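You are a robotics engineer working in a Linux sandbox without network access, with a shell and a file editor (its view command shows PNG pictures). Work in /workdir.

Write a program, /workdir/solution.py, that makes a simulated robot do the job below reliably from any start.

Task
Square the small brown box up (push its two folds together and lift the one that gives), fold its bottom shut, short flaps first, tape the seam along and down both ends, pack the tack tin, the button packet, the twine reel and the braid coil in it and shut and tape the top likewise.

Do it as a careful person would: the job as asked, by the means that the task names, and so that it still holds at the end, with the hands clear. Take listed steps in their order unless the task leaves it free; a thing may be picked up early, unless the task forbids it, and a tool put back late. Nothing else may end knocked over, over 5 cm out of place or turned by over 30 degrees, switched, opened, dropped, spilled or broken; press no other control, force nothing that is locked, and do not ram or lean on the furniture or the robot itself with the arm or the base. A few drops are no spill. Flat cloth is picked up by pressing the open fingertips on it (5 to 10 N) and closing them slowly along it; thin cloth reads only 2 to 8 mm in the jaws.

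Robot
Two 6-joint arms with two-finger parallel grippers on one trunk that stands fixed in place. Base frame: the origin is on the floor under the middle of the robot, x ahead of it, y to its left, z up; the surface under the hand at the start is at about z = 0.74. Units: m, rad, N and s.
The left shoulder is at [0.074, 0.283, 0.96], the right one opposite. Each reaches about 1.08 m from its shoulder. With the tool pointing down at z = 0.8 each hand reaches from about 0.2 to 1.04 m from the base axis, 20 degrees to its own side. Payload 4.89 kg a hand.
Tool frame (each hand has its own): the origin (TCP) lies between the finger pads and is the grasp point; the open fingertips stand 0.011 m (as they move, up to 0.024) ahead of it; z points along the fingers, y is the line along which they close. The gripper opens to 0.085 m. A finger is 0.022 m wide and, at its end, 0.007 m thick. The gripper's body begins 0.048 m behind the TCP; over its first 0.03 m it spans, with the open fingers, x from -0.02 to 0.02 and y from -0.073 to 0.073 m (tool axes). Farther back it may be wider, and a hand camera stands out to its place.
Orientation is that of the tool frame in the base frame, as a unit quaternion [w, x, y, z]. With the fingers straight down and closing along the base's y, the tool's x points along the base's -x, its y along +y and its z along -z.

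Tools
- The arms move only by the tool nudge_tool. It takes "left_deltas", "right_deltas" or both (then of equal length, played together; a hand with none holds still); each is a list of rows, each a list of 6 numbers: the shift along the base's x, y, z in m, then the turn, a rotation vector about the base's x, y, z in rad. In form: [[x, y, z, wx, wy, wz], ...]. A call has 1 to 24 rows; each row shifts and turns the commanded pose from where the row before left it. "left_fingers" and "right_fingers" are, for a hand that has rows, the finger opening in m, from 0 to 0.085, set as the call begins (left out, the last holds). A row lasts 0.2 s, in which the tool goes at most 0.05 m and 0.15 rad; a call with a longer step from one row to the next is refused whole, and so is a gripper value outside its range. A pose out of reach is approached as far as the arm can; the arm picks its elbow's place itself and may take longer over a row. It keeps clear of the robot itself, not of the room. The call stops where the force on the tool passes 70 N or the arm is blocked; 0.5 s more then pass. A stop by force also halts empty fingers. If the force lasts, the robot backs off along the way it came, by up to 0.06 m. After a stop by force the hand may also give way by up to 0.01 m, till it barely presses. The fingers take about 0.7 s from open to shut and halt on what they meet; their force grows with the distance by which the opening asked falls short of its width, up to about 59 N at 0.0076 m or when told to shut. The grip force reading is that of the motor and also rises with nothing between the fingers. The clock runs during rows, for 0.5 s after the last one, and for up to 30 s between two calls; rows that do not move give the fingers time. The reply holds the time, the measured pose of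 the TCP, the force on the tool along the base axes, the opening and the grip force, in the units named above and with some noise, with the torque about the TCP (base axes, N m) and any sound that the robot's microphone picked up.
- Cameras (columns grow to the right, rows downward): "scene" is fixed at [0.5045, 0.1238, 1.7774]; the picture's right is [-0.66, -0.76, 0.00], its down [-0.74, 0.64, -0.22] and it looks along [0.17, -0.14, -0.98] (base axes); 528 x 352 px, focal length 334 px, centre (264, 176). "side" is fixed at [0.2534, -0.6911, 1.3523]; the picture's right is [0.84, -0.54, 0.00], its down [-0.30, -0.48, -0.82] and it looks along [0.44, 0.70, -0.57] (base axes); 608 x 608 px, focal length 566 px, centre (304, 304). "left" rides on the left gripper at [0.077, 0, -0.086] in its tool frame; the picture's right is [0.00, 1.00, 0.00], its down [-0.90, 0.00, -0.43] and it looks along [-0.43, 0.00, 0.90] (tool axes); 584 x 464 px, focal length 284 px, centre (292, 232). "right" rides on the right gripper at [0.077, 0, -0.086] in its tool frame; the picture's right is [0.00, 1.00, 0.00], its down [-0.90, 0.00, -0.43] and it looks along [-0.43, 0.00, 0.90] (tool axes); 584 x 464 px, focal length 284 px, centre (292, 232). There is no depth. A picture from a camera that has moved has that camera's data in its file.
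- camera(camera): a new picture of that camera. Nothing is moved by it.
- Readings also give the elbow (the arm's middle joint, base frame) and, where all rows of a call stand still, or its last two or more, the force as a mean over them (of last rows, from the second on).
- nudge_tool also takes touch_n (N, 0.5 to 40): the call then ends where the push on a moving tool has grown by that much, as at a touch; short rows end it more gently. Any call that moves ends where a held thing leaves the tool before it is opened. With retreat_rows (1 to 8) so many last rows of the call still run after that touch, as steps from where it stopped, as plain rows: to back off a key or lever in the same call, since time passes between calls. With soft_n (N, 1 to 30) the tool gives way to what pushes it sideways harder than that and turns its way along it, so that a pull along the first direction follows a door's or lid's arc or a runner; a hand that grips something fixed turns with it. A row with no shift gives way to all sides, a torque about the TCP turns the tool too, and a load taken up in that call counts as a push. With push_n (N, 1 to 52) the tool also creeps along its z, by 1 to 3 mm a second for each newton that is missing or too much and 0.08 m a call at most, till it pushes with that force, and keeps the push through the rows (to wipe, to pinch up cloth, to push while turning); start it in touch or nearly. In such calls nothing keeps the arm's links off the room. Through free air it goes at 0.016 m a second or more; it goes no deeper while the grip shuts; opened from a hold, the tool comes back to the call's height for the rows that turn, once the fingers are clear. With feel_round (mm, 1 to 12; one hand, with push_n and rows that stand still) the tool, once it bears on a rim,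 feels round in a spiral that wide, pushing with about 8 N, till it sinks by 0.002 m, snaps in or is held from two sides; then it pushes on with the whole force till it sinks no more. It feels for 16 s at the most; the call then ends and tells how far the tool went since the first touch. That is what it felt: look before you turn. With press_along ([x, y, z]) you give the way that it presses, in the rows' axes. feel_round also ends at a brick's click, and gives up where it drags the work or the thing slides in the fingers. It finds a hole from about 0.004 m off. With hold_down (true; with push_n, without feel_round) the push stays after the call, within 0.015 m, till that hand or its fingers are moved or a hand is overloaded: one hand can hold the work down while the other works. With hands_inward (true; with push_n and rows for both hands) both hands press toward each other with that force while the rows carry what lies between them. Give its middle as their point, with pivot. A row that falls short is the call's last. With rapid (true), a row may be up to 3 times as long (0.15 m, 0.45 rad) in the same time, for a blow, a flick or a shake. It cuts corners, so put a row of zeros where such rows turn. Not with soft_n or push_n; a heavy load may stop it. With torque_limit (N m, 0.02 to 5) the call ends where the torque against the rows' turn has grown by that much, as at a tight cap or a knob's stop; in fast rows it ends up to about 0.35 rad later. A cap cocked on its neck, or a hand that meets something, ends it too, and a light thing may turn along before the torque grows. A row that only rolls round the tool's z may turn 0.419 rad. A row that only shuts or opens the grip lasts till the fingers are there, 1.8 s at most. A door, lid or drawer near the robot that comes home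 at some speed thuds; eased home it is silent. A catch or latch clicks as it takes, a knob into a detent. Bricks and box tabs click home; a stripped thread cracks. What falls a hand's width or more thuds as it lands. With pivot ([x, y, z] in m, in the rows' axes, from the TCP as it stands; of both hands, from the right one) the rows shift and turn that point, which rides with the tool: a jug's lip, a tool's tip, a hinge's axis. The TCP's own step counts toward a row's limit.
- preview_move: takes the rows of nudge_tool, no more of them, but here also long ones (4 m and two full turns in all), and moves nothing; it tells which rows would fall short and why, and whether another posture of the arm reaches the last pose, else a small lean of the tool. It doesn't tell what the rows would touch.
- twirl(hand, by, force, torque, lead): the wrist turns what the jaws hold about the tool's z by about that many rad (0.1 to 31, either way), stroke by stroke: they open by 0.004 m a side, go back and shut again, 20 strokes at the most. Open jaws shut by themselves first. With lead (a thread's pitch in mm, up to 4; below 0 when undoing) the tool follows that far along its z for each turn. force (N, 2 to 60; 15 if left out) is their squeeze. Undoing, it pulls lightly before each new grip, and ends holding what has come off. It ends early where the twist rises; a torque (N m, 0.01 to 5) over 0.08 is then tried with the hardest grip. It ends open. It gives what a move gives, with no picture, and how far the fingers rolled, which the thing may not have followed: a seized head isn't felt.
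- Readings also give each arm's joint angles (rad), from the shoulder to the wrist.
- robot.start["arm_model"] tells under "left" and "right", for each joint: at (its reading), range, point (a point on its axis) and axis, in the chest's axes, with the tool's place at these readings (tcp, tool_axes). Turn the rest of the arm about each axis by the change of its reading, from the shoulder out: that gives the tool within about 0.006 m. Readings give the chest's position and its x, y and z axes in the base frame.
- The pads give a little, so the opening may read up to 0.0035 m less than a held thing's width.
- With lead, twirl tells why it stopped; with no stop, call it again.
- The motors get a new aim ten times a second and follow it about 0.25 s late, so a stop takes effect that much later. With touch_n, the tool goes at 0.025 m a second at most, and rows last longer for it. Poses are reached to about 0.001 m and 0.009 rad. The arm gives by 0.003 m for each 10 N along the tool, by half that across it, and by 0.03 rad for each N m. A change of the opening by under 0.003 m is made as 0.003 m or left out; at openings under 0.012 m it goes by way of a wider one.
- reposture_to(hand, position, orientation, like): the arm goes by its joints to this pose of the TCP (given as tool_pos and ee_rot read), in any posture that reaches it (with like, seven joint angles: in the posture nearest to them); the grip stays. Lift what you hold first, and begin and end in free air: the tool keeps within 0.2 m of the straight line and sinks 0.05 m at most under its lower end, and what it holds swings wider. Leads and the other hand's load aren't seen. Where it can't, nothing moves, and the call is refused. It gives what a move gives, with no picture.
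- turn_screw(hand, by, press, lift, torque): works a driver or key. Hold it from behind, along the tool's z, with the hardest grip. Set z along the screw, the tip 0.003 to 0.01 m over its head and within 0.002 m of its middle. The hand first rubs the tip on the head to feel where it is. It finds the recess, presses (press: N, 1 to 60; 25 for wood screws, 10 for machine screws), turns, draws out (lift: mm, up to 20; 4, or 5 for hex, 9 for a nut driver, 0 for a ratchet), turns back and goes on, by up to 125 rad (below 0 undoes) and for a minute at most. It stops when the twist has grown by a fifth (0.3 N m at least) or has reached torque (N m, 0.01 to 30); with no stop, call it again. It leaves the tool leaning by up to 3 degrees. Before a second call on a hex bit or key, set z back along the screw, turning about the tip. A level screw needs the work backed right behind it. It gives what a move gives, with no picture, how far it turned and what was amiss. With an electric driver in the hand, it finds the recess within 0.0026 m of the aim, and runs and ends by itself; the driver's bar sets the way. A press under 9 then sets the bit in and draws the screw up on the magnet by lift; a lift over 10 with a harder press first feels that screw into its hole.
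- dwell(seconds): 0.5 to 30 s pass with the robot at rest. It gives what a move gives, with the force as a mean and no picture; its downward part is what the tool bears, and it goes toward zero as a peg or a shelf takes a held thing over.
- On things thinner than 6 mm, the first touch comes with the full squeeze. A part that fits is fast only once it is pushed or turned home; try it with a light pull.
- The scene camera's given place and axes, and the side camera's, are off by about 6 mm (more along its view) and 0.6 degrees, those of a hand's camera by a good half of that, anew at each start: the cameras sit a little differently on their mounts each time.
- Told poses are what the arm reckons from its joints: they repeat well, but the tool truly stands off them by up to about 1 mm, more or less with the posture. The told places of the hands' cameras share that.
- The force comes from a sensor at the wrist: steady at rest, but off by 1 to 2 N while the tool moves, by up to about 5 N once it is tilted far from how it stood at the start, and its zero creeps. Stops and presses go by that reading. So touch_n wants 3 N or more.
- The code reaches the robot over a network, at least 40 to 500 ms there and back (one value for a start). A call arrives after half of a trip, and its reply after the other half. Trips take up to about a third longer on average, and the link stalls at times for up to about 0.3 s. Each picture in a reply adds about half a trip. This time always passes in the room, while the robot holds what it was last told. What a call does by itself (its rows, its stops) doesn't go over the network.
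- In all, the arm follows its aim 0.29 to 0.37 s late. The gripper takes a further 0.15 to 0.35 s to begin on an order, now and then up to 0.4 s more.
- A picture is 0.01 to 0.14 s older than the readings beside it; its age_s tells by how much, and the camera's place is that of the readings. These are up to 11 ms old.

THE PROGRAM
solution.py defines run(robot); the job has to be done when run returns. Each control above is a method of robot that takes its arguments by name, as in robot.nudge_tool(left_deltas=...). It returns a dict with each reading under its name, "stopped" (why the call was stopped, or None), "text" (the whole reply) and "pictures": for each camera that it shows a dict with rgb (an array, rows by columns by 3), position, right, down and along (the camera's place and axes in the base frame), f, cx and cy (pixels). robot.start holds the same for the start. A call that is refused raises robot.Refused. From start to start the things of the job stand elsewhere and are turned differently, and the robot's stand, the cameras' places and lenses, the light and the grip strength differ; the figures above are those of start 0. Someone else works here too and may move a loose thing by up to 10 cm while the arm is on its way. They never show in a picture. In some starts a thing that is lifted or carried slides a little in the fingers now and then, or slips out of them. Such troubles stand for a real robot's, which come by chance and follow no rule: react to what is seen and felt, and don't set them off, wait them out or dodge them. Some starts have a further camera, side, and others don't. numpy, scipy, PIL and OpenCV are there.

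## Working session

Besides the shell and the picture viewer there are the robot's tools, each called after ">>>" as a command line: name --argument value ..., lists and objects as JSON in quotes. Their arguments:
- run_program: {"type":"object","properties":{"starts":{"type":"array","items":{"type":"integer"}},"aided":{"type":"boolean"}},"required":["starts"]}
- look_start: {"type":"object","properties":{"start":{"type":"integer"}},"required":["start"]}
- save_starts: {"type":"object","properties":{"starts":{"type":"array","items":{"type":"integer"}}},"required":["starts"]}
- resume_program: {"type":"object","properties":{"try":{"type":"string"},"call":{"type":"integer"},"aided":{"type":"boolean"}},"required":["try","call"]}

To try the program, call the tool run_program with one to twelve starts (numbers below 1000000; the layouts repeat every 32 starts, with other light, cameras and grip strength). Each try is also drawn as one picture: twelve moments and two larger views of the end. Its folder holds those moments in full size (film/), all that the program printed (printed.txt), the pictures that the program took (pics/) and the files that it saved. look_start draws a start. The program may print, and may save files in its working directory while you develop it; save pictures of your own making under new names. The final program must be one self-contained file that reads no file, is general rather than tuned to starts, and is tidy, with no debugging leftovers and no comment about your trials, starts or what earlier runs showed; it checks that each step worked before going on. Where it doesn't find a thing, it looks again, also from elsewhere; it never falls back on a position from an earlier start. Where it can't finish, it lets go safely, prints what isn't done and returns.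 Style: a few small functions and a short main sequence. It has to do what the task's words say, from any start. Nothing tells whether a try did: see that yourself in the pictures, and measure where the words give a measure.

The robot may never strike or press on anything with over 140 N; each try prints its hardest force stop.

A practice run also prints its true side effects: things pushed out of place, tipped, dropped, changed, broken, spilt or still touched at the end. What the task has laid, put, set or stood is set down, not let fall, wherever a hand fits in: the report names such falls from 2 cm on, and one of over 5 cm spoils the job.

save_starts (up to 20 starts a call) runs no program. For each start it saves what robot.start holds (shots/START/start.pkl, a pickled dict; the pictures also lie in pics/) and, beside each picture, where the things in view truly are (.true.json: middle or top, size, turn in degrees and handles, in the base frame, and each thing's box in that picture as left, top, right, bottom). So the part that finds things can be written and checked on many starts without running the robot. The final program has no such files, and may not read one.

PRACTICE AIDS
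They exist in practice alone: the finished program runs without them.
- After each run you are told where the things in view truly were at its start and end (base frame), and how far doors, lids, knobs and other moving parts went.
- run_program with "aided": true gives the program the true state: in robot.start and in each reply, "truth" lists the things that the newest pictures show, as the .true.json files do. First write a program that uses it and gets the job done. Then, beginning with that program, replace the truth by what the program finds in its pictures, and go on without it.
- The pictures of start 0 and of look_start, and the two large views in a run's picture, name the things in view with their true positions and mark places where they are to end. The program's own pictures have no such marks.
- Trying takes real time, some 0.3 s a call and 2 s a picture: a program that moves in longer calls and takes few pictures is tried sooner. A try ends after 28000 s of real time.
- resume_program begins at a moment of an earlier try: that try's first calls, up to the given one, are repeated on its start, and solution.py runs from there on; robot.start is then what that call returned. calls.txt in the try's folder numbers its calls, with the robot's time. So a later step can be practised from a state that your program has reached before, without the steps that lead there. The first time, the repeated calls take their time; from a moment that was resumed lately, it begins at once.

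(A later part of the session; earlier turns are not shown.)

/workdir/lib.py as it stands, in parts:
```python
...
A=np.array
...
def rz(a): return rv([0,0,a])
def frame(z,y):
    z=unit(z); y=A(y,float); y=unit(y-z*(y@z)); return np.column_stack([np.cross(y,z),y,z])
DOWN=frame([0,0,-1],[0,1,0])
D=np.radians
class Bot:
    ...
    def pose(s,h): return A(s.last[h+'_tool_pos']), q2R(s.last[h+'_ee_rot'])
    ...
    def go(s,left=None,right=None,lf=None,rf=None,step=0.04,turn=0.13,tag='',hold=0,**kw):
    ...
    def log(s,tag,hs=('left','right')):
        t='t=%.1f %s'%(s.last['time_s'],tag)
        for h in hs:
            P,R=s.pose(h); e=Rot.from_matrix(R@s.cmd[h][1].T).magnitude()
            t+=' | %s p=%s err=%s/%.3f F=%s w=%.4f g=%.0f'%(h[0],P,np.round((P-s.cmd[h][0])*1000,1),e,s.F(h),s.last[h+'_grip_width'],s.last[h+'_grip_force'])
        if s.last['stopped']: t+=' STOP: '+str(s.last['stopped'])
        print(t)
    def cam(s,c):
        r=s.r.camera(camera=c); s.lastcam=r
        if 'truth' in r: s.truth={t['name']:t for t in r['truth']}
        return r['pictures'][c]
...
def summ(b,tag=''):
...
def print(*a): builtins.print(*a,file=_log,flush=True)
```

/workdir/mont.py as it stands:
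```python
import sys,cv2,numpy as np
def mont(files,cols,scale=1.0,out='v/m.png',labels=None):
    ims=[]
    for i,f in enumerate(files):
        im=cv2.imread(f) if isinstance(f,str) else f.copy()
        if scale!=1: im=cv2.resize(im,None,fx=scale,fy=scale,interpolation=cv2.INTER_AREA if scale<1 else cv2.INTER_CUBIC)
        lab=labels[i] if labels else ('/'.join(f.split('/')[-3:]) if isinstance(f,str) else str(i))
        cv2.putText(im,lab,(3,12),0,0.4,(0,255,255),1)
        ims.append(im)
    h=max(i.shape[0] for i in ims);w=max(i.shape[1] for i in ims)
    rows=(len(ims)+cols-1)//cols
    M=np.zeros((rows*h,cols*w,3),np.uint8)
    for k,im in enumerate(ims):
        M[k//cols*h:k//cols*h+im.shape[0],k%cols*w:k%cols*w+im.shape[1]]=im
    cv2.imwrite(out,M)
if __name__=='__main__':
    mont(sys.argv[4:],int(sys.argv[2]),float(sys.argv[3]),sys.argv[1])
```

```bash
cd /workdir; cut -c1-200 $(ls -d runs/* | tail -1)/log.txt
```

```text
   TR   kw=178.0 kb=0.0 kt=0.0 fb=0.0 lw=2.0 lb=0.0 ft=0.0 lt=0.0 | B [0.725, -0.21, 0.748] yaw -90.0 tilt 0 | in [0.683, -0.21, 0.819] -90.0
t=4.0  | l p=[ 0.7251 -0.0918  0.769 ] err=[0.1 0.2 0.5]/0.003 F=[ 0.1 -0.5  0.1] w=0.0504 g=0 | r p=[ 0.7254 -0.4678  0.7696] err=[0.4 0.2 1.1]/0.005 F=[-0.2 -0.7  0.4] w=0.0504 g=0
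t=5.4  | l p=[ 0.7249 -0.0986  0.7684] err=[-0.1  1.4 -0.1]/0.005 F=[0.1 2.9 0.5] w=0.0504 g=0 | r p=[ 0.7256 -0.461   0.7688] err=[ 0.6 -1.   0.3]/0.005 F=[ 0.2 -3.3 -0.2] w=0.0504 g=0
   TR   lw=2.0 kw=178.0 lb=0.0 lt=0.0 kt=0.0 kb=0.0 fb=0.0 ft=0.0 | B [0.725, -0.21, 0.748] yaw -90.0 tilt 0 | in [0.683, -0.21, 0.82] -90.0
t=6.7  | l p=[ 0.7251 -0.0985  0.7684] err=[ 0.1  3.5 -0.1]/0.007 F=[-0.6  7.4  1.7] w=0.0504 g=0 | r p=[ 0.7251 -0.4606  0.7689] err=[ 0.1 -2.6  0.4]/0.008 F=[ 0.6 -8.3 -0.3] w=0.0504 g=0
   TR   lw=2.0 kw=178.0 lb=0.0 lt=0.0 kt=0.0 kb=0.0 fb=0.0 ft=0.0 | B [0.725, -0.21, 0.748] yaw -90.0 tilt 0 | in [0.683, -0.21, 0.82] -90.0
t=8.1  | l p=[ 0.7256 -0.0989  0.7687] err=[0.6 5.1 0.2]/0.012 F=[-0.9 12.3  2.3] w=0.0504 g=0 | r p=[ 0.7251 -0.4608  0.7692] err=[ 0.1 -4.8  0.7]/0.013 F=[  0.7 -13.   -0.6] w=0.0504 g=0
   TR   lw=2.0 kw=178.0 lb=0.0 lt=0.0 kt=0.0 kb=0.0 fb=0.0 ft=0.0 | B [0.726, -0.21, 0.748] yaw -90.0 tilt 0 | in [0.684, -0.21, 0.82] -90.0
t=9.4  | l p=[ 0.726  -0.0989  0.7687] err=[1.  7.1 0.2]/0.017 F=[ 0.7 17.5  2.1] w=0.0504 g=0 | r p=[ 0.7251 -0.4606  0.7696] err=[ 0.1 -6.6  1.1]/0.016 F=[  0.9 -18.5  -0.3] w=0.0504 g=0
   TR   lw=2.0 kw=178.0 lb=0.0 lt=0.0 kt=0.0 kb=0.0 fb=0.0 ft=0.0 | B [0.726, -0.21, 0.748] yaw -90.0 tilt 0 | in [0.684, -0.209, 0.82] -90.0
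t=10.8  | l p=[ 0.726  -0.099   0.7688] err=[1.  9.  0.3]/0.023 F=[-1.5 23.8  2.9] w=0.0504 g=1 | r p=[ 0.7252 -0.4605  0.7695] err=[ 0.2 -8.5  1. ]/0.021 F=[  0.4 -25.4  -0.2] w=0.0504 g=0
   TR   lw=2.0 kw=178.0 lb=0.0 lt=0.0 kt=0.0 kb=0.0 fb=0.0 ft=0.0 | B [0.726, -0.21, 0.748] yaw -90.0 tilt 0 | in [0.684, -0.209, 0.82] -90.0
t=12.2  | l p=[ 0.7267 -0.0994  0.7685] err=[ 1.7 10.6  0. ]/0.028 F=[-1.7 29.7  3.9] w=0.0504 g=0 | r p=[ 0.726  -0.4605  0.7698] err=[  1.  -10.5   1.3]/0.027 F=[  0.5 -32.2   0.3] w=0.0504 g=0
   TR   lw=2.0 kw=178.0 lb=0.0 lt=0.0 kt=0.0 kb=0.0 fb=0.0 ft=0.0 | B [0.727, -0.21, 0.748] yaw -90.0 tilt 0 | in [0.685, -0.21, 0.82] -90.0
t=13.5  | l p=[ 0.727  -0.0995  0.7685] err=[ 2.  12.5  0. ]/0.031 F=[-2.3 34.2  4.3] w=0.0504 g=0 | r p=[ 0.7254 -0.4604  0.7704] err=[  0.4 -12.4   1.9]/0.030 F=[  0.9 -36.4   0.7] w=0.0504 g=0
   TR   lw=2.5 kw=177.5 lb=0.0 lt=0.0 kt=0.0 kb=0.0 fb=0.0 ft=0.0 | B [0.727, -0.21, 0.748] yaw -90.0 tilt 0 | in [0.685, -0.21, 0.819] -90.0
t=14.9  | l p=[ 0.7277 -0.0995  0.7685] err=[ 2.7 14.5  0. ]/0.037 F=[-2.9 39.9  4.5] w=0.0504 g=1 | r p=[ 0.7262 -0.4601  0.7711] err=[  1.2 -14.1   2.6]/0.035 F=[  1.4 -39.3   0.7] w=0.0504 g=0
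   TR   lw=2.8 kw=177.2 lb=0.0 lt=0.0 kt=0.0 kb=0.0 fb=0.0 ft=0.0 | B [0.728, -0.21, 0.748] yaw -90.0 tilt 0 | in [0.686, -0.21, 0.819] -90.0
t=16.2  | l p=[ 0.7278 -0.0996  0.7685] err=[ 2.8 16.4  0. ]/0.043 F=[-1.7 44.4  5.3] w=0.0504 g=1 | r p=[ 0.7261 -0.46    0.7712] err=[  1.1 -16.    2.7]/0.038 F=[  1.  -45.1   0.2] w=0.0504 g=0
   TR   lw=2.8 kw=177.2 lb=0.0 lt=0.0 kt=0.0 kb=0.0 fb=0.0 ft=0.0 | B [0.728, -0.21, 0.748] yaw -90.0 tilt 0 | in [0.686, -0.21, 0.819] -90.0
t=17.6  | r p=[ 0.7259 -0.4599  0.7735] err=[  0.9 -16.1   3. ]/0.041 F=[  0.2 -45.4   0.9] w=0.0504 g=0
   TR   lw=3.7 kw=176.3 lb=0.0 lt=0.0 kt=0.0 kb=0.0 fb=0.0 ft=0.0 | B [0.728, -0.21, 0.748] yaw -90.0 tilt 0 | in [0.686, -0.209, 0.819] -90.0
t=19.0  | r p=[ 0.7261 -0.4597  0.7755] err=[  1.1 -16.1   3. ]/0.041 F=[  1.4 -44.4   1.3] w=0.0504 g=0
   TR   lw=4.6 kw=175.4 lb=0.0 lt=0.0 kt=0.0 kb=0.0 fb=0.0 ft=0.0 | B [0.728, -0.21, 0.748] yaw -90.0 tilt 0 | in [0.686, -0.209, 0.819] -90.0
t=20.3  | r p=[ 0.7258 -0.4596  0.7776] err=[  0.8 -16.2   3.1]/0.041 F=[  1.1 -44.8   1.9] w=0.0504 g=0
   TR   lw=5.5 kw=174.6 lb=0.0 lt=0.0 kt=0.0 kb=0.0 fb=0.0 ft=0.0 | B [0.728, -0.21, 0.748] yaw -90.0 tilt 0 | in [0.686, -0.209, 0.819] -90.0
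t=21.7  | r p=[ 0.7259 -0.4594  0.7799] err=[  0.9 -16.2   3.4]/0.041 F=[  0.9 -45.    2.2] w=0.0504 g=0
   TR   lw=6.4 kw=173.6 lb=0.0 lt=0.0 kt=0.0 kb=0.0 fb=0.0 ft=0.0 | B [0.728, -0.21, 0.748] yaw -90.0 tilt 0 | in [0.686, -0.209, 0.819] -90.0
t=23.1  | r p=[ 0.7261 -0.4589  0.7825] err=[  1.1 -15.9   4. ]/0.039 F=[  0.7 -44.7   3.1] w=0.0504 g=1
   TR   lw=7.5 kw=172.5 lb=0.0 lt=0.0 kt=0.0 kb=0.0 fb=0.0 ft=0.0 | B [0.728, -0.21, 0.748] yaw -90.0 tilt 0 | in [0.686, -0.209, 0.819] -90.0
t=24.4  | r p=[ 0.7259 -0.4585  0.7843] err=[  0.9 -15.7   3.8]/0.039 F=[  0.5 -44.    3.8] w=0.0504 g=0
   TR   lw=8.3 kw=171.7 lb=0.0 lt=0.0 kt=0.0 kb=0.0 fb=0.0 ft=0.0 | B [0.728, -0.21, 0.748] yaw -90.0 tilt 0 | in [0.686, -0.21, 0.819] -90.0
```

```bash
cd /workdir; cat > solution.py <<'E'
import sys,os
sys.path.insert(0,'/workdir')
from lib import *
def run(robot):
    b=Bot(robot); summ(b)
    RL=frame([0,0,-1],[1,0,0])
    RR=frame([0,0,-1],[-1,0,0])
    def at(a,pre=0): a=D(a); return A([0.725,-0.31-0.14*np.cos(a)-0.004*np.sin(a)-0.011+pre,0.75+0.14*np.sin(a)-0.004*np.cos(a)+0.018])
    # commanded poses as the earlier calls left them
    b.cmd['left']=(A([0.725,-0.116,0.7685]),RL); b.cmd['right']=(A([0.725,-0.4428,0.7805]),RR)
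    pl=A([0.725,-0.099,0.7685])
    b.go(left=(pl-[0,0.003,0],RL),right=(at(12,0.003),RR),step=0.003,hold=2); summ(b)
    a0=12
    for a1 in (20,30,50):
        b.go(left=(pl+[0,0.003*np.sin(D(a1)),0],RL),right=[(at(a),RR) for a in np.linspace(a0,a1,5)[1:]],hold=2,tag=str(a1)); a0=a1; summ(b)
    def leftp(l,h,y):
        R=frame([0,-np.sin(D(l)),-np.cos(D(l))],[1,0,0]); return (A([0.725,y,h])-R@[-0.011,0,0.021],R)
    b.go(left=[leftp(l,0.7475+0.022*np.sin(D(l)),-0.107-0.004*l/40) for l in (10,20,30,40)]); summ(b)
    for a1 in (70,90):
        b.go(left=leftp(40,0.762,-0.111+(a1-50)/40*0.005),right=[(at(a),RR) for a in np.linspace(a0,a1,5)[1:]],hold=2,tag=str(a1)); a0=a1; summ(b)
    b.cam('side')
    for a1 in (80,70,60,45,30,90):
        b.go(right=[(at(a),RR) for a in np.linspace(a0,a1,5)[1:]],hold=2,tag=str(a1)); a0=a1; summ(b)
    b.cam('side')
E
```

```text
(no output)
```

>>> resume_program --try "runs/007_start5" --call 16 --aided true

```text
start 5: the program ran to its end; ended at 51 s after 15 calls; force stops 0; side effects: trim carton right is still touched; trim carton back is still touched; trim carton left is still touched; picture: runs/008_start5/film.png
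truly, at the start (base frame, m): small brown box middle [0.725, -0.21, 0.748], turned -90.0 degrees; tack tin middle [0.617, 0.068, 0.761], turned 115.0 degrees; small brown box inside top [0.683, -0.21, 0.819], turned -90.0 degrees; button packet middle [0.72, 0.11, 0.761], turned -90.0 degrees; twine reel middle [0.845, 0.021, 0.765], turned 82.0 degrees; braid coil middle [0.867, 0.107, 0.758], turned -62.0 degrees; small brown box back wall middle [0.725, -0.35, 0.757], turned to 178.0 degrees (shut 90.0, open 0.0); small brown box back bottom flap middle [0.641, -0.35, 0.757], turned to 0.0 degrees (shut 90.0, open 0.0); small brown box back top flap middle [0.809, -0.35, 0.757], turned to 0.0 degrees (shut 90.0, open 0.0); packing board middle [0.73, -0.28, 0.743], turned -90.0 degrees; red tape gun middle [0.728, -0.605, 0.775], turned 0.0 degrees; small brown box front bottom flap middle [0.641, -0.21, 0.748], turned to 0.0 degrees (shut 90.0, open 0.0); small brown box left wall middle [0.725, -0.18, 0.754], turned to 2.0 degrees (shut 90.0, open 0.0); small brown box left bottom flap middle [0.645, -0.18, 0.754], turned to 0.0 degrees (shut 90.0, open 0.0); small brown box front top flap middle [0.809, -0.21, 0.748], turned to 0.0 degrees (shut 90.0, open 0.0); small brown box left top flap middle [0.805, -0.18, 0.754], turned to 0.0 degrees (shut 90.0, open 0.0)
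truly, at the end (base frame, m): small brown box middle [0.726, -0.206, 0.755], turned -90.0 degrees; tack tin middle [0.617, 0.068, 0.761], turned 115.0 degrees; button packet middle [0.72, 0.11, 0.761], turned -90.0 degrees; twine reel middle [0.845, 0.021, 0.765], turned 82.0 degrees; braid coil middle [0.867, 0.107, 0.758], turned -62.0 degrees; small brown box left wall middle [0.726, -0.108, 0.834], turned to 91.1 degrees (shut 90.0, open 0.0); small brown box right wall middle [0.725, -0.312, 0.82], turned to 91.1 degrees (shut 90.0, open 0.0); small brown box left bottom flap middle [0.646, -0.108, 0.834], turned to 0.0 degrees (shut 90.0, open 0.0); small brown box left top flap middle [0.806, -0.109, 0.834], turned to 0.0 degrees (shut 90.0, open 0.0); small brown box back wall middle [0.726, -0.214, 0.898], turned to 88.9 degrees (shut 90.0, open 0.0); small brown box right bottom flap middle [0.645, -0.311, 0.819], turned to -0.0 degrees (shut 90.0, open 0.0); small brown box right top flap middle [0.805, -0.312, 0.819], turned to -0.0 degrees (shut 90.0, open 0.0); small brown box back bottom flap middle [0.642, -0.213, 0.898], turned to 0.0 degrees (shut 90.0, open 0.0); small brown box back top flap middle [0.809, -0.214, 0.898], turned to 0.0 degrees (shut 90.0, open 0.0); small brown box front bottom flap middle [0.642, -0.206, 0.755], turned to 0.0 degrees (shut 90.0, open 0.0); small brown box front top flap middle [0.809, -0.207, 0.755], turned to 0.0 degrees (shut 90.0, open 0.0)
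truly, parts that move: small brown box back wall turns from 90 (shut) to 0 (open) degrees: 178 at the start, 88.1 to 178 on the way, 88.9 at the end; small brown box back bottom flap turns from 90 (shut) to 0 (open) degrees: 0 at the start, 0 to 0 on the way, 0 at the end; small brown box back top flap turns from 90 (shut) to 0 (open) degrees: 0 at the start, 0 to 0 on the way, 0 at the end; small brown box front bottom flap turns from 90 (shut) to 0 (open) degrees: 0 at the start, 0 to 0 on the way, 0 at the end; small brown box left wall turns from 90 (shut) to 0 (open) degrees: 2 at the start, 2 to 91.9 on the way, 91.1 at the end; small brown box left bottom flap turns from 90 (shut) to 0 (open) degrees: 0 at the start, 0 to 0 on the way, 0 at the end; small brown box front top flap turns from 90 (shut) to 0 (open) degrees: 0 at the start, 0 to 0 on the way, 0 at the end; small brown box left top flap turns from 90 (shut) to 0 (open) degrees: 0 at the start, 0 to 0 on the way, 0 at the end
```

```bash
cd /workdir; d=$(ls -d runs/* | tail -1); cut -c1-200 $d/log.txt;  python3 mont.py v/a.png 2 1 $(ls $d/pics/*.png | tail -2)
```

```text
   TR   lw=8.3 kw=171.7 lb=0.0 lt=0.0 kt=0.0 kb=0.0 fb=0.0 ft=0.0 | B [0.728, -0.21, 0.748] yaw -90.0 tilt 0 | in [0.686, -0.21, 0.819] -90.0
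t=27.0  | l p=[ 0.726  -0.0987  0.7683] err=[ 1.   3.3 -0.2]/0.009 F=[0.1 8.1 1.5] w=0.0504 g=0 | r p=[ 0.7252 -0.4588  0.7939] err=[ 0.2 -3.   0.7]/0.009 F=[-0.2 -9.5 -0.2] w=0.0504 g=0
   TR   lw=11.6 lb=0.0 kw=168.4 lt=0.0 kt=0.0 kb=0.0 fb=0.0 ft=0.0 | B [0.726, -0.21, 0.748] yaw -90.0 tilt 0 | in [0.684, -0.21, 0.82] -90.0
t=28.9 20 | l p=[ 0.7255 -0.0962  0.7683] err=[ 0.5  1.8 -0.2]/0.006 F=[-0.7  4.5  0.2] w=0.0504 g=0 | r p=[ 0.7246 -0.4558  0.8123] err=[-0.4 -1.9  0.2]/0.005 F=[ 1.  -5.4 -0.5] w=0.0504 g=1
   TR   lw=5.7 lb=0.0 lt=0.0 kw=174.3 fb=0.0 ft=0.0 kt=0.0 kb=0.0 | B [0.726, -0.208, 0.758] yaw -90.0 tilt 6 | in [0.684, -0.2, 0.829] -90.0
t=30.9 30 | l p=[ 0.7255 -0.0935  0.7682] err=[ 0.5  4.  -0.3]/0.008 F=[-1.6 10.1  1. ] w=0.0504 g=0 | r p=[ 0.726  -0.4485  0.8364] err=[ 1.  -4.3  1.9]/0.010 F=[  0.4 -11.8   1.6] w=0.0504 g=0
   TR   lw=5.7 lb=0.0 lt=0.0 kw=174.3 fb=0.0 ft=0.0 kt=0.0 kb=0.0 | B [0.726, -0.204, 0.765] yaw -90.0 tilt 10 | in [0.684, -0.191, 0.836] -90.0
t=32.9 50 | l p=[ 0.7248 -0.0953  0.7681] err=[-0.2  1.4 -0.4]/0.004 F=[-0.1  3.2 -1.5] w=0.0504 g=0 | r p=[ 0.7246 -0.415   0.8729] err=[-0.4 -0.9  0.2]/0.002 F=[ 0.6 -4.1  0.7] w=0.0504 g=0
   TR   lw=47.5 lb=0.0 lt=0.0 kw=132.5 fb=0.0 kt=0.0 kb=0.0 ft=0.0 | B [0.725, -0.208, 0.75] yaw -90.0 tilt 1 | in [0.683, -0.207, 0.821] -90.0
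t=35.2  | l p=[ 0.7253 -0.0877  0.7715] err=[0.3 1.4 0.8]/0.002 F=[ 1.2  0.8 -2.3] w=0.0504 g=0
   TR   lw=52.8 lb=0.0 kw=127.2 lt=0.0 kt=0.0 kb=0.0 fb=0.0 ft=0.0 | B [0.726, -0.209, 0.756] yaw -90.0 tilt 4 | in [0.683, -0.214, 0.827] -90.0
t=37.2 70 | l p=[ 0.7254 -0.086   0.7712] err=[0.4 0.6 0.2]/0.004 F=[ 1.1  0.8 -2.5] w=0.0504 g=0 | r p=[ 0.725  -0.3725  0.8986] err=[0.  0.1 0.4]/0.003 F=[-0.1 -3.   0.7] w=0.0504 g=1
   TR   lw=72.3 lb=0.0 lt=0.0 kw=107.7 kt=0.0 kb=0.0 fb=0.0 ft=0.0 | B [0.726, -0.208, 0.756] yaw -90.0 tilt 3 | in [0.683, -0.212, 0.827] -90.0
t=39.2 90 | l p=[ 0.7254 -0.0835  0.7709] err=[ 0.4  0.6 -0.1]/0.004 F=[ 1.  -0.2 -2.2] w=0.0504 g=0 | r p=[ 0.7255 -0.3252  0.9084] err=[ 0.5 -0.2  0.4]/0.003 F=[-0.2 -1.8  0.5] w=0.0504 g=0
   TR   lw=91.9 lb=0.0 lt=0.0 kw=88.1 kt=0.0 kb=0.0 fb=0.0 ft=0.0 | B [0.726, -0.206, 0.756] yaw -90.0 tilt 4 | in [0.684, -0.211, 0.827] -90.0
t=41.3 80 | r p=[ 0.7253 -0.3492  0.9057] err=[0.3 0.  0.5]/0.003 F=[ 1.1 -1.2 -0.1] w=0.0504 g=0
   TR   lw=81.4 rw=81.4 lb=0.0 lt=0.0 kw=98.6 rt=-0.0 kt=0.0 kb=0.0 fb=0.0 ft=0.0 | B [0.726, -0.206, 0.756] yaw -90.0 tilt 3 | in [0.683, -0.21, 0.827] -90.0
t=43.3 70 | r p=[ 0.7252 -0.3729  0.8992] err=[ 0.2 -0.3  1. ]/0.004 F=[-0.3 -1.1  0.5] w=0.0504 g=0
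   TR   lw=70.8 rw=70.8 lb=0.0 lt=0.0 kw=109.2 rt=-0.0 kt=0.0 kb=0.0 fb=0.0 ft=0.0 | B [0.726, -0.206, 0.756] yaw -90.0 tilt 3 | in [0.683, -0.209, 0.828] -90.0
t=45.2 60 | r p=[ 0.7251 -0.3945  0.8874] err=[ 0.1 -0.   0.2]/0.004 F=[-0.1 -0.7 -0.4] w=0.0504 g=0
   TR   lw=60.8 rw=60.8 lb=0.0 lt=0.0 kw=119.2 rt=-0.0 kt=0.0 kb=0.0 fb=0.0 ft=0.0 | B [0.726, -0.205, 0.755] yaw -90.0 tilt 3 | in [0.683, -0.209, 0.827] -90.0
t=47.2 45 | r p=[ 0.7252 -0.4228  0.8647] err=[0.2 0.  0.5]/0.004 F=[ 0.2 -0.9 -0.3] w=0.0504 g=0
   TR   lw=44.0 rw=44.0 kw=136.0 lb=0.0 lt=0.0 rt=-0.0 kb=0.0 kt=0.0 fb=0.0 ft=0.0 | B [0.726, -0.205, 0.754] yaw -90.0 tilt 4 | in [0.684, -0.21, 0.826] -90.0
t=49.2 30 | r p=[ 0.7254 -0.4442  0.8346] err=[0.4 0.  0.1]/0.004 F=[-0.4 -0.1  0.4] w=0.0504 g=0
   TR   lw=37.2 rw=37.2 lb=0.0 lt=0.0 kw=142.8 rt=-0.0 kb=0.0 fb=0.0 kt=0.0 ft=0.0 | B [0.726, -0.205, 0.754] yaw -90.0 tilt 3 | in [0.684, -0.21, 0.825] -90.0
t=51.2 90 | r p=[ 0.7248 -0.3245  0.9099] err=[-0.2  0.5  1.9]/0.000 F=[ 0.9 -1.8  2.4] w=0.0504 g=0
   TR   lw=91.1 rw=91.1 lb=0.0 lt=0.0 kw=88.9 rt=-0.0 kb=0.0 kt=0.0 fb=0.0 ft=0.0 | B [0.726, -0.206, 0.755] yaw -90.0 tilt 4 | in [0.684, -0.211, 0.826] -90.0
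```

```bash
cd /workdir; ls runs
```

```text
003_start4
004_start5
005_start5
006_start5
007_start5
008_start5
```

View /workdir/v/a.png

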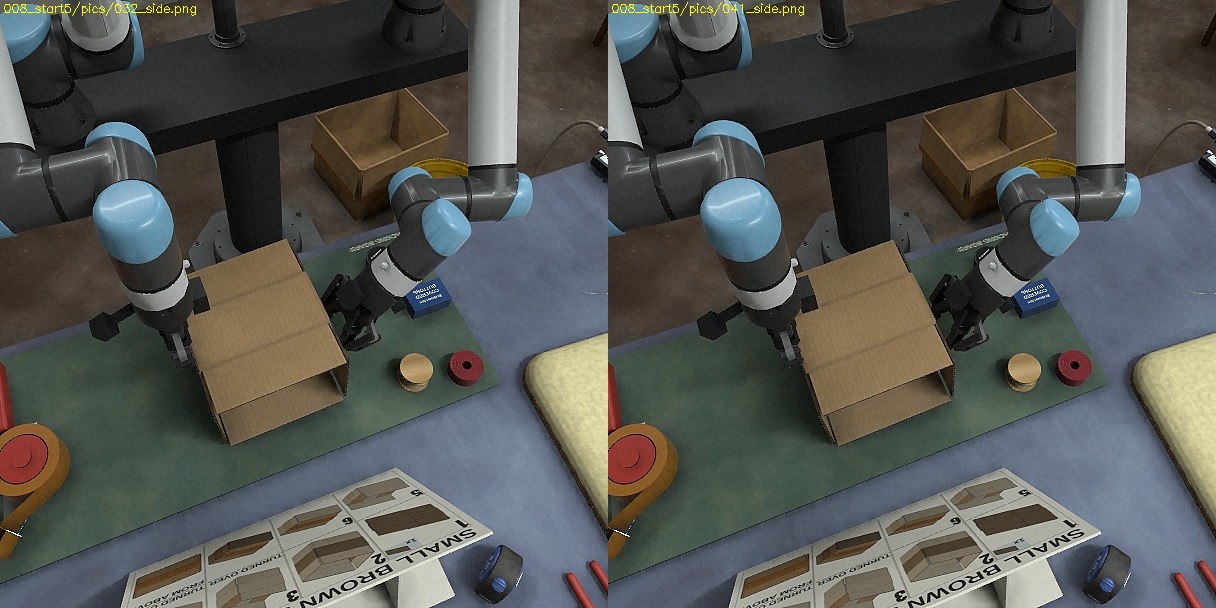

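```bash
cd /workdir; cat > geo.py <<'E'
import numpy as np, json, cv2
np.set_printoptions(precision=4,suppress=True,linewidth=200)
A=np.array
def load(p):
    d=json.load(open(p.replace('.png','.json'))); d['rgb']=cv2.imread(p)[:,:,::-1].copy(); return d
def proj(c,P):
    Q=A(P,float)-A(c['position']); z=Q@A(c['along'])
    return np.stack([c['cx']+c['f']*(Q@A(c['right']))/z, c['cy']+c['f']*(Q@A(c['down']))/z],-1)
def ray(c,uv):
    uv=A(uv,float); return A(c['along'])+((uv[...,0:1]-c['cx'])*A(c['right'])+(uv[...,1:2]-c['cy'])*A(c['down']))/c['f']
def onz(c,uv,z):
    r=ray(c,uv); o=A(c['position']); return o+r*((z-o[2])/r[...,2:3])
def tri(obs):
    M=np.zeros((3,3)); v=np.zeros(3)
    for c,uv in obs:
        r=ray(c,uv); r/=np.linalg.norm(r); P=np.eye(3)-np.outer(r,r); M+=P; v+=P@A(c['position'])
    return np.linalg.solve(M,v)
def ortho(c,o,ex,ey,w,h,res,grid=0.01,gamma=0.7):
    u,v=np.meshgrid(np.arange(int(w/res))*res,np.arange(int(h/res))*res)
    P=A(o)+u[...,None]*A(ex)+v[...,None]*A(ey); m=(proj(c,P)-0.5).astype(np.float32)
    im=cv2.remap(c['rgb'][:,:,::-1].copy(),m[...,0],m[...,1],cv2.INTER_CUBIC)
    im=(255*(im/255.)**gamma).astype(np.uint8)
    if grid:
        for i in np.arange(0,w,grid):
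            for j in np.arange(0,h,grid):
                big=round(i/grid)%5==0 and round(j/grid)%5==0
                cv2.circle(im,(int(round(i/res)),int(round(j/res))),3 if big else 1,(255,255,0),-1)
    return im
E
python3 - <<'E'
from geo import *
p='runs/004_start5/pics/'
c2,c4,c13,c9,c7=[load(p+n+'_right.png') for n in('002','004','013','009','007')]
print('roller top',tri([(c13,(80+183/4,130+342/4)),(c4,(190+(1008-800)/5,170+630/5))]))
print('blade top',tri([(c13,(80+311/4,130+452/4)),(c4,(190+(1150-800)/5,170+577/5))]))
print('hub',tri([(c2,(333/1.1,287/1.1)),(c4,((979-642)/1.1,190/1.1)),(c13,((964-642)/1.1,(813-510)/1.1))]))
o=[0.55,-0.50,0.801]
ims=[ortho(c,o,[1,0,0],[0,-1,0],0.36,0.2,0.0004) for c in (c4,c13)]
o=[0.55,-0.50,0.748]
ims+=[ortho(c,o,[1,0,0],[0,-1,0],0.36,0.2,0.0004) for c in (c4,c13)]
cv2.imwrite('v/a.png',np.vstack([np.hstack(ims[:2]),np.hstack(ims[2:])]))
E
```

```text
roller top [ 0.8681 -0.6533  0.8009]
blade top [ 0.8565 -0.6296  0.8023]
hub [ 0.7671 -0.5956  0.8021]
```

View /workdir/v/a.png

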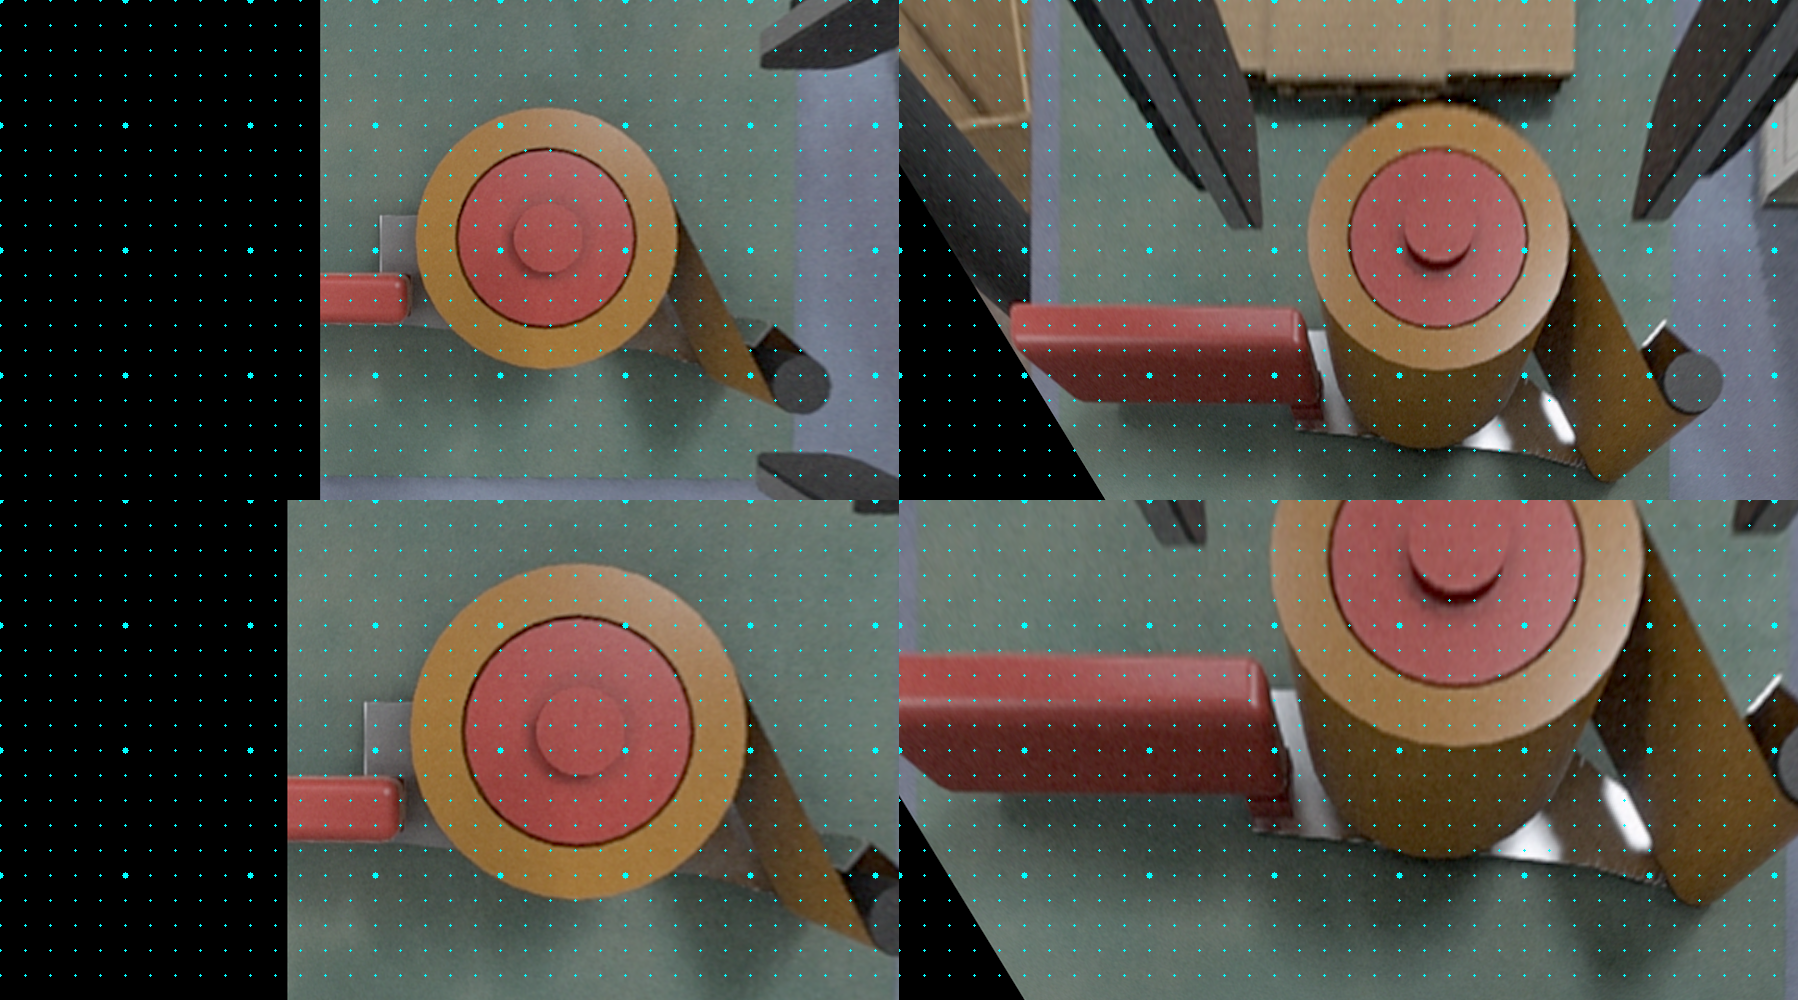

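```bash
cd /workdir
cat >> lib.py <<'E'
Z=A([0,0,1.])
def az(a): return A([np.cos(D(a)),np.sin(D(a)),0])
def aim(a,p,roll=0):
    """tool pointing to azimuth a, pitched p down, camera on top (roll 0), fingers closing level"""
    z=az(a)*np.cos(D(p))-Z*np.sin(D(p)); R=frame(z,-az(a+90)); return R@rz(D(roll))
def gunR(t,l):
    l=D(l); x=-np.cos(l)*Z-np.sin(l)*t; y=-np.cos(l)*t+np.sin(l)*Z; return np.column_stack([x,y,np.cross(x,y)])
E
cat > solution.py <<'E'
import sys,os
sys.path.insert(0,'/workdir')
from lib import *
def run(robot):
    b=Bot(robot)
    G0=A([0.8695,-0.655,0.775]); gp=A([-0.178,0.033,0.003]); gR=DOWN
    def hand(p,R): return (p+R@gp,R@gR)
    p,R=hand(G0,np.eye(3))
    b.go(right=[(p+[0,0,0.1],R),(p,R)],rf=0.055)
    b.go(rf=0.0,hold=5)
    b.go(right=(p+[0,0,0.2],R),hold=3); print(b.last['right_wrist_torque'])
    t=az(45+90); s=A([0.78,-0.36,0.759+0.012])
    RL=aim(-70,40,180)
    b.go(right=[hand(s+[0,0,0.08],gunR(t,20))],left=(A([0.74,-0.15,0.83]),RL),lf=0.085,hold=3); print(b.last['right_wrist_torque'],b.last['right_joint angles'],b.last['left_joint angles'])
    b.go(left=(A([0.74,-0.15,0.76]),RL),touch_n=15,step=0.005)
    b.go(left=(b.pose('left')[0]-[0,0,0.004],RL),hold=2)
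    b.cam('left'); b.cam('right')
    b.go(right=hand(s+[0,0,-0.01],gunR(t,20)),touch_n=4,step=0.005); print(b.last['text'])
    p,R=b.pose('right'); Rg=R@gR.T; s=p-Rg@gp; print('roller',s)
    s=s-[0,0,0.003]
    b.go(right=hand(s,gunR(t,20)),hold=2); print(b.last['right_wrist_torque']); b.cam('left')
    for d in (0.01,0.03,0.06,0.10):
        b.go(right=hand(s+d*t,gunR(t,20)),step=0.005,hold=2); print(b.last['right_wrist_torque'])
    b.cam('left'); b.cam('side'); print(b.last['text']); print([x for x in b.last['truth'] if 'box' not in x['name']])
E
```

```text
(no output)
```

>>> run_program --starts '[5]' --aided true

```text
start 5: the program ran to its end; ended at 34 s after 17 calls; force stops 0; side effects: trim carton left is still touched; picture: runs/009_start5/film.png
truly, at the start (base frame, m): small brown box middle [0.725, -0.21, 0.748], turned -90.0 degrees; tack tin middle [0.617, 0.068, 0.761], turned 115.0 degrees; small brown box inside top [0.683, -0.21, 0.819], turned -90.0 degrees; button packet middle [0.72, 0.11, 0.761], turned -90.0 degrees; twine reel middle [0.845, 0.021, 0.765], turned 82.0 degrees; braid coil middle [0.867, 0.107, 0.758], turned -62.0 degrees; small brown box back wall middle [0.725, -0.35, 0.757], turned to 178.0 degrees (shut 90.0, open 0.0); small brown box back bottom flap middle [0.641, -0.35, 0.757], turned to 0.0 degrees (shut 90.0, open 0.0); small brown box back top flap middle [0.809, -0.35, 0.757], turned to 0.0 degrees (shut 90.0, open 0.0); packing board middle [0.73, -0.28, 0.743], turned -90.0 degrees; red tape gun middle [0.728, -0.605, 0.775], turned 0.0 degrees; small brown box front bottom flap middle [0.641, -0.21, 0.748], turned to 0.0 degrees (shut 90.0, open 0.0); small brown box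 left wall middle [0.725, -0.18, 0.754], turned to 2.0 degrees (shut 90.0, open 0.0); small brown box left bottom flap middle [0.645, -0.18, 0.754], turned to 0.0 degrees (shut 90.0, open 0.0); small brown box front top flap middle [0.809, -0.21, 0.748], turned to 0.0 degrees (shut 90.0, open 0.0); small brown box left top flap middle [0.805, -0.18, 0.754], turned to 0.0 degrees (shut 90.0, open 0.0)
truly, at the end (base frame, m): small brown box middle [0.725, -0.21, 0.748], turned -90.0 degrees; tack tin middle [0.617, 0.068, 0.761], turned 115.0 degrees; small brown box inside top [0.683, -0.21, 0.819], turned -90.0 degrees; button packet middle [0.72, 0.11, 0.761], turned -90.0 degrees; twine reel middle [0.845, 0.021, 0.765], turned 82.0 degrees; braid coil middle [0.867, 0.107, 0.758], turned -62.0 degrees; small brown box left wall middle [0.725, -0.18, 0.754], turned to 2.0 degrees (shut 90.0, open 0.0); small brown box left top flap middle [0.805, -0.18, 0.754], turned to 0.3 degrees (shut 90.0, open 0.0); small brown box front top flap middle [0.809, -0.21, 0.748], turned to 0.0 degrees (shut 90.0, open 0.0); small brown box left bottom flap middle [0.645, -0.18, 0.754], turned to 0.0 degrees (shut 90.0, open 0.0); small brown box front bottom flap middle [0.641, -0.21, 0.748], turned to 0.0 degrees (shut 90.0, open 0.0); packing board middle [0.73, -0.28, 0.743], turned -90.0 degrees; small brown box back wall middle [0.725, -0.35, 0.757], turned to 178.0 degrees (shut 90.0, open 0.0); small brown box back bottom flap middle [0.641, -0.35, 0.757], turned to 0.0 degrees (shut 90.0, open 0.0); small brown box back top flap middle [0.809, -0.35, 0.757], turned to 0.0 degrees (shut 90.0, open 0.0); brown box leaflet middle [1.065, -0.286, 0.873], turned -91.0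 degrees
truly, parts that move: small brown box back wall turns from 90 (shut) to 0 (open) degrees: 178 at the start, 178 to 178 on the way, 178 at the end; small brown box back bottom flap turns from 90 (shut) to 0 (open) degrees: 0 at the start, 0 to 0 on the way, 0 at the end; small brown box back top flap turns from 90 (shut) to 0 (open) degrees: 0 at the start, 0 to 0 on the way, 0 at the end; small brown box front bottom flap turns from 90 (shut) to 0 (open) degrees: 0 at the start, 0 to 0 on the way, 0 at the end; small brown box left wall turns from 90 (shut) to 0 (open) degrees: 2 at the start, 2 to 2 on the way, 2 at the end; small brown box left bottom flap turns from 90 (shut) to 0 (open) degrees: 0 at the start, 0 to 0 on the way, 0 at the end; small brown box front top flap turns from 90 (shut) to 0 (open) degrees: 0 at the start, 0 to 0 on the way, 0 at the end; small brown box left top flap turns from 90 (shut) to 0 (open) degrees: 0 at the start, 0 to 0.4 on the way, 0.3 at the end
```

```bash
cd /workdir; d=$(ls -d runs/* | tail -1); cut -c1-260 $d/log.txt | grep -v -E "^(left_|right_|chest|time_s)";  python3 mont.py v/a.png 3 1 $(ls $d/pics/*.png | tail -5)
```

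```text
t=2.8  | r p=[ 0.6916 -0.6225  0.7783] err=[ 0.1 -0.5  0.3]/0.002 F=[-0.6 -0.2  0.5] w=0.0552 g=0
t=5.5  | r p=[ 0.6916 -0.6223  0.7782] err=[ 0.1 -0.3  0.2]/0.002 F=[-1.3  0.3  2. ] w=0.0220 g=47
t=7.4  | r p=[ 0.6914 -0.6217  0.979 ] err=[0. 0. 0.]/0.000 F=[ 0.2 -0.9 -1.1] w=0.0000 g=33 STOP: stopped in row 8 (right hand): the held thing left the tool; the commanded pose is now the measured one
[0.14, 0.03, 0.0]
t=12.8  | l p=[ 0.7388 -0.15    0.8297] err=[-1.2  0.  -0.3]/0.001 F=[ 1.1 -1.3 -1.6] w=0.0852 g=0 | r p=[ 0.7563 -0.3402  1.0302] err=[-0.5  0.8  0.6]/0.003 F=[-2.   0.8 -2.5] w=0.0000 g=33
[0.36, -0.24, -0.22] [-0.426, 0.791, 0.0, 1.775, 4.14, 0.363, 2.794] [0.387, 0.993, 0.0, 1.333, 2.998, 0.969, -0.618]
t=16.5  | l p=[ 0.7391 -0.1501  0.7701] err=[0. 0. 0.]/0.000 F=[ 1.2 -1.6  2.2] w=0.0852 g=1 STOP: stopped in row 14 (left hand): the force on the tool changed by as much as was asked; the commanded pose now lies on the row's line, as far along as the tool got
t=17.9  | l p=[ 0.7388 -0.1502  0.7701] err=[-0.3 -0.1  4. ]/0.002 F=[ 0.6 -0.4  7.6] w=0.0856 g=1
t=22.6  | r p=[ 0.7557 -0.3402  0.9405] err=[-1.1  0.8  0.9]/0.005 F=[-1.6  1.  -1.9] w=0.0000 g=33
right joints allow a turn about the tool's z of: [0.175, -5.76]
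roller [ 0.7793 -0.3594  0.762 ]
t=23.9  | r p=[ 0.7551 -0.3396  0.9382] err=[-1.   0.8  0.6]/0.005 F=[-2.   1.6 -2.5] w=0.0000 g=33
[0.37, -0.26, -0.29]
t=25.9  | r p=[ 0.7482 -0.3328  0.9386] err=[-0.8  0.5  1. ]/0.005 F=[-1.1  1.4 -2.5] w=0.0000 g=33
[0.37, -0.28, -0.21]
t=27.9  | r p=[ 0.7338 -0.3186  0.9379] err=[-1.1  0.6  0.3]/0.005 F=[-1.6  1.5 -2.2] w=0.0000 g=33
[0.34, -0.23, -0.25]
t=30.4  | r p=[ 0.7133 -0.297   0.9388] err=[-0.4  1.   1.2]/0.005 F=[-0.8  0.6 -2.8] w=0.0000 g=33
[0.4, -0.28, -0.09]
t=33.4  | r p=[ 0.6856 -0.2695  0.9386] err=[0.2 0.2 1. ]/0.005 F=[-1.5  1.  -2.5] w=0.0000 g=33
[0.38, -0.27, -0.19]
right joints allow a turn about the tool's z of: [0.175, -5.76]
[{'name': 'tack tin', 'centre': [0.617, 0.068, 0.761], 'size': [0.055, 0.055, 0.03], 'yaw': 115.0, 'tilt': 0, 'foot_top_z': [0.746, 0.776]}, {'name': 'button packet', 'centre': [0.72, 0.11, 0.761], 'size': [0.075, 0.048, 0.03], 'yaw': -90.0, 'tilt': 0, 'foot_t
```

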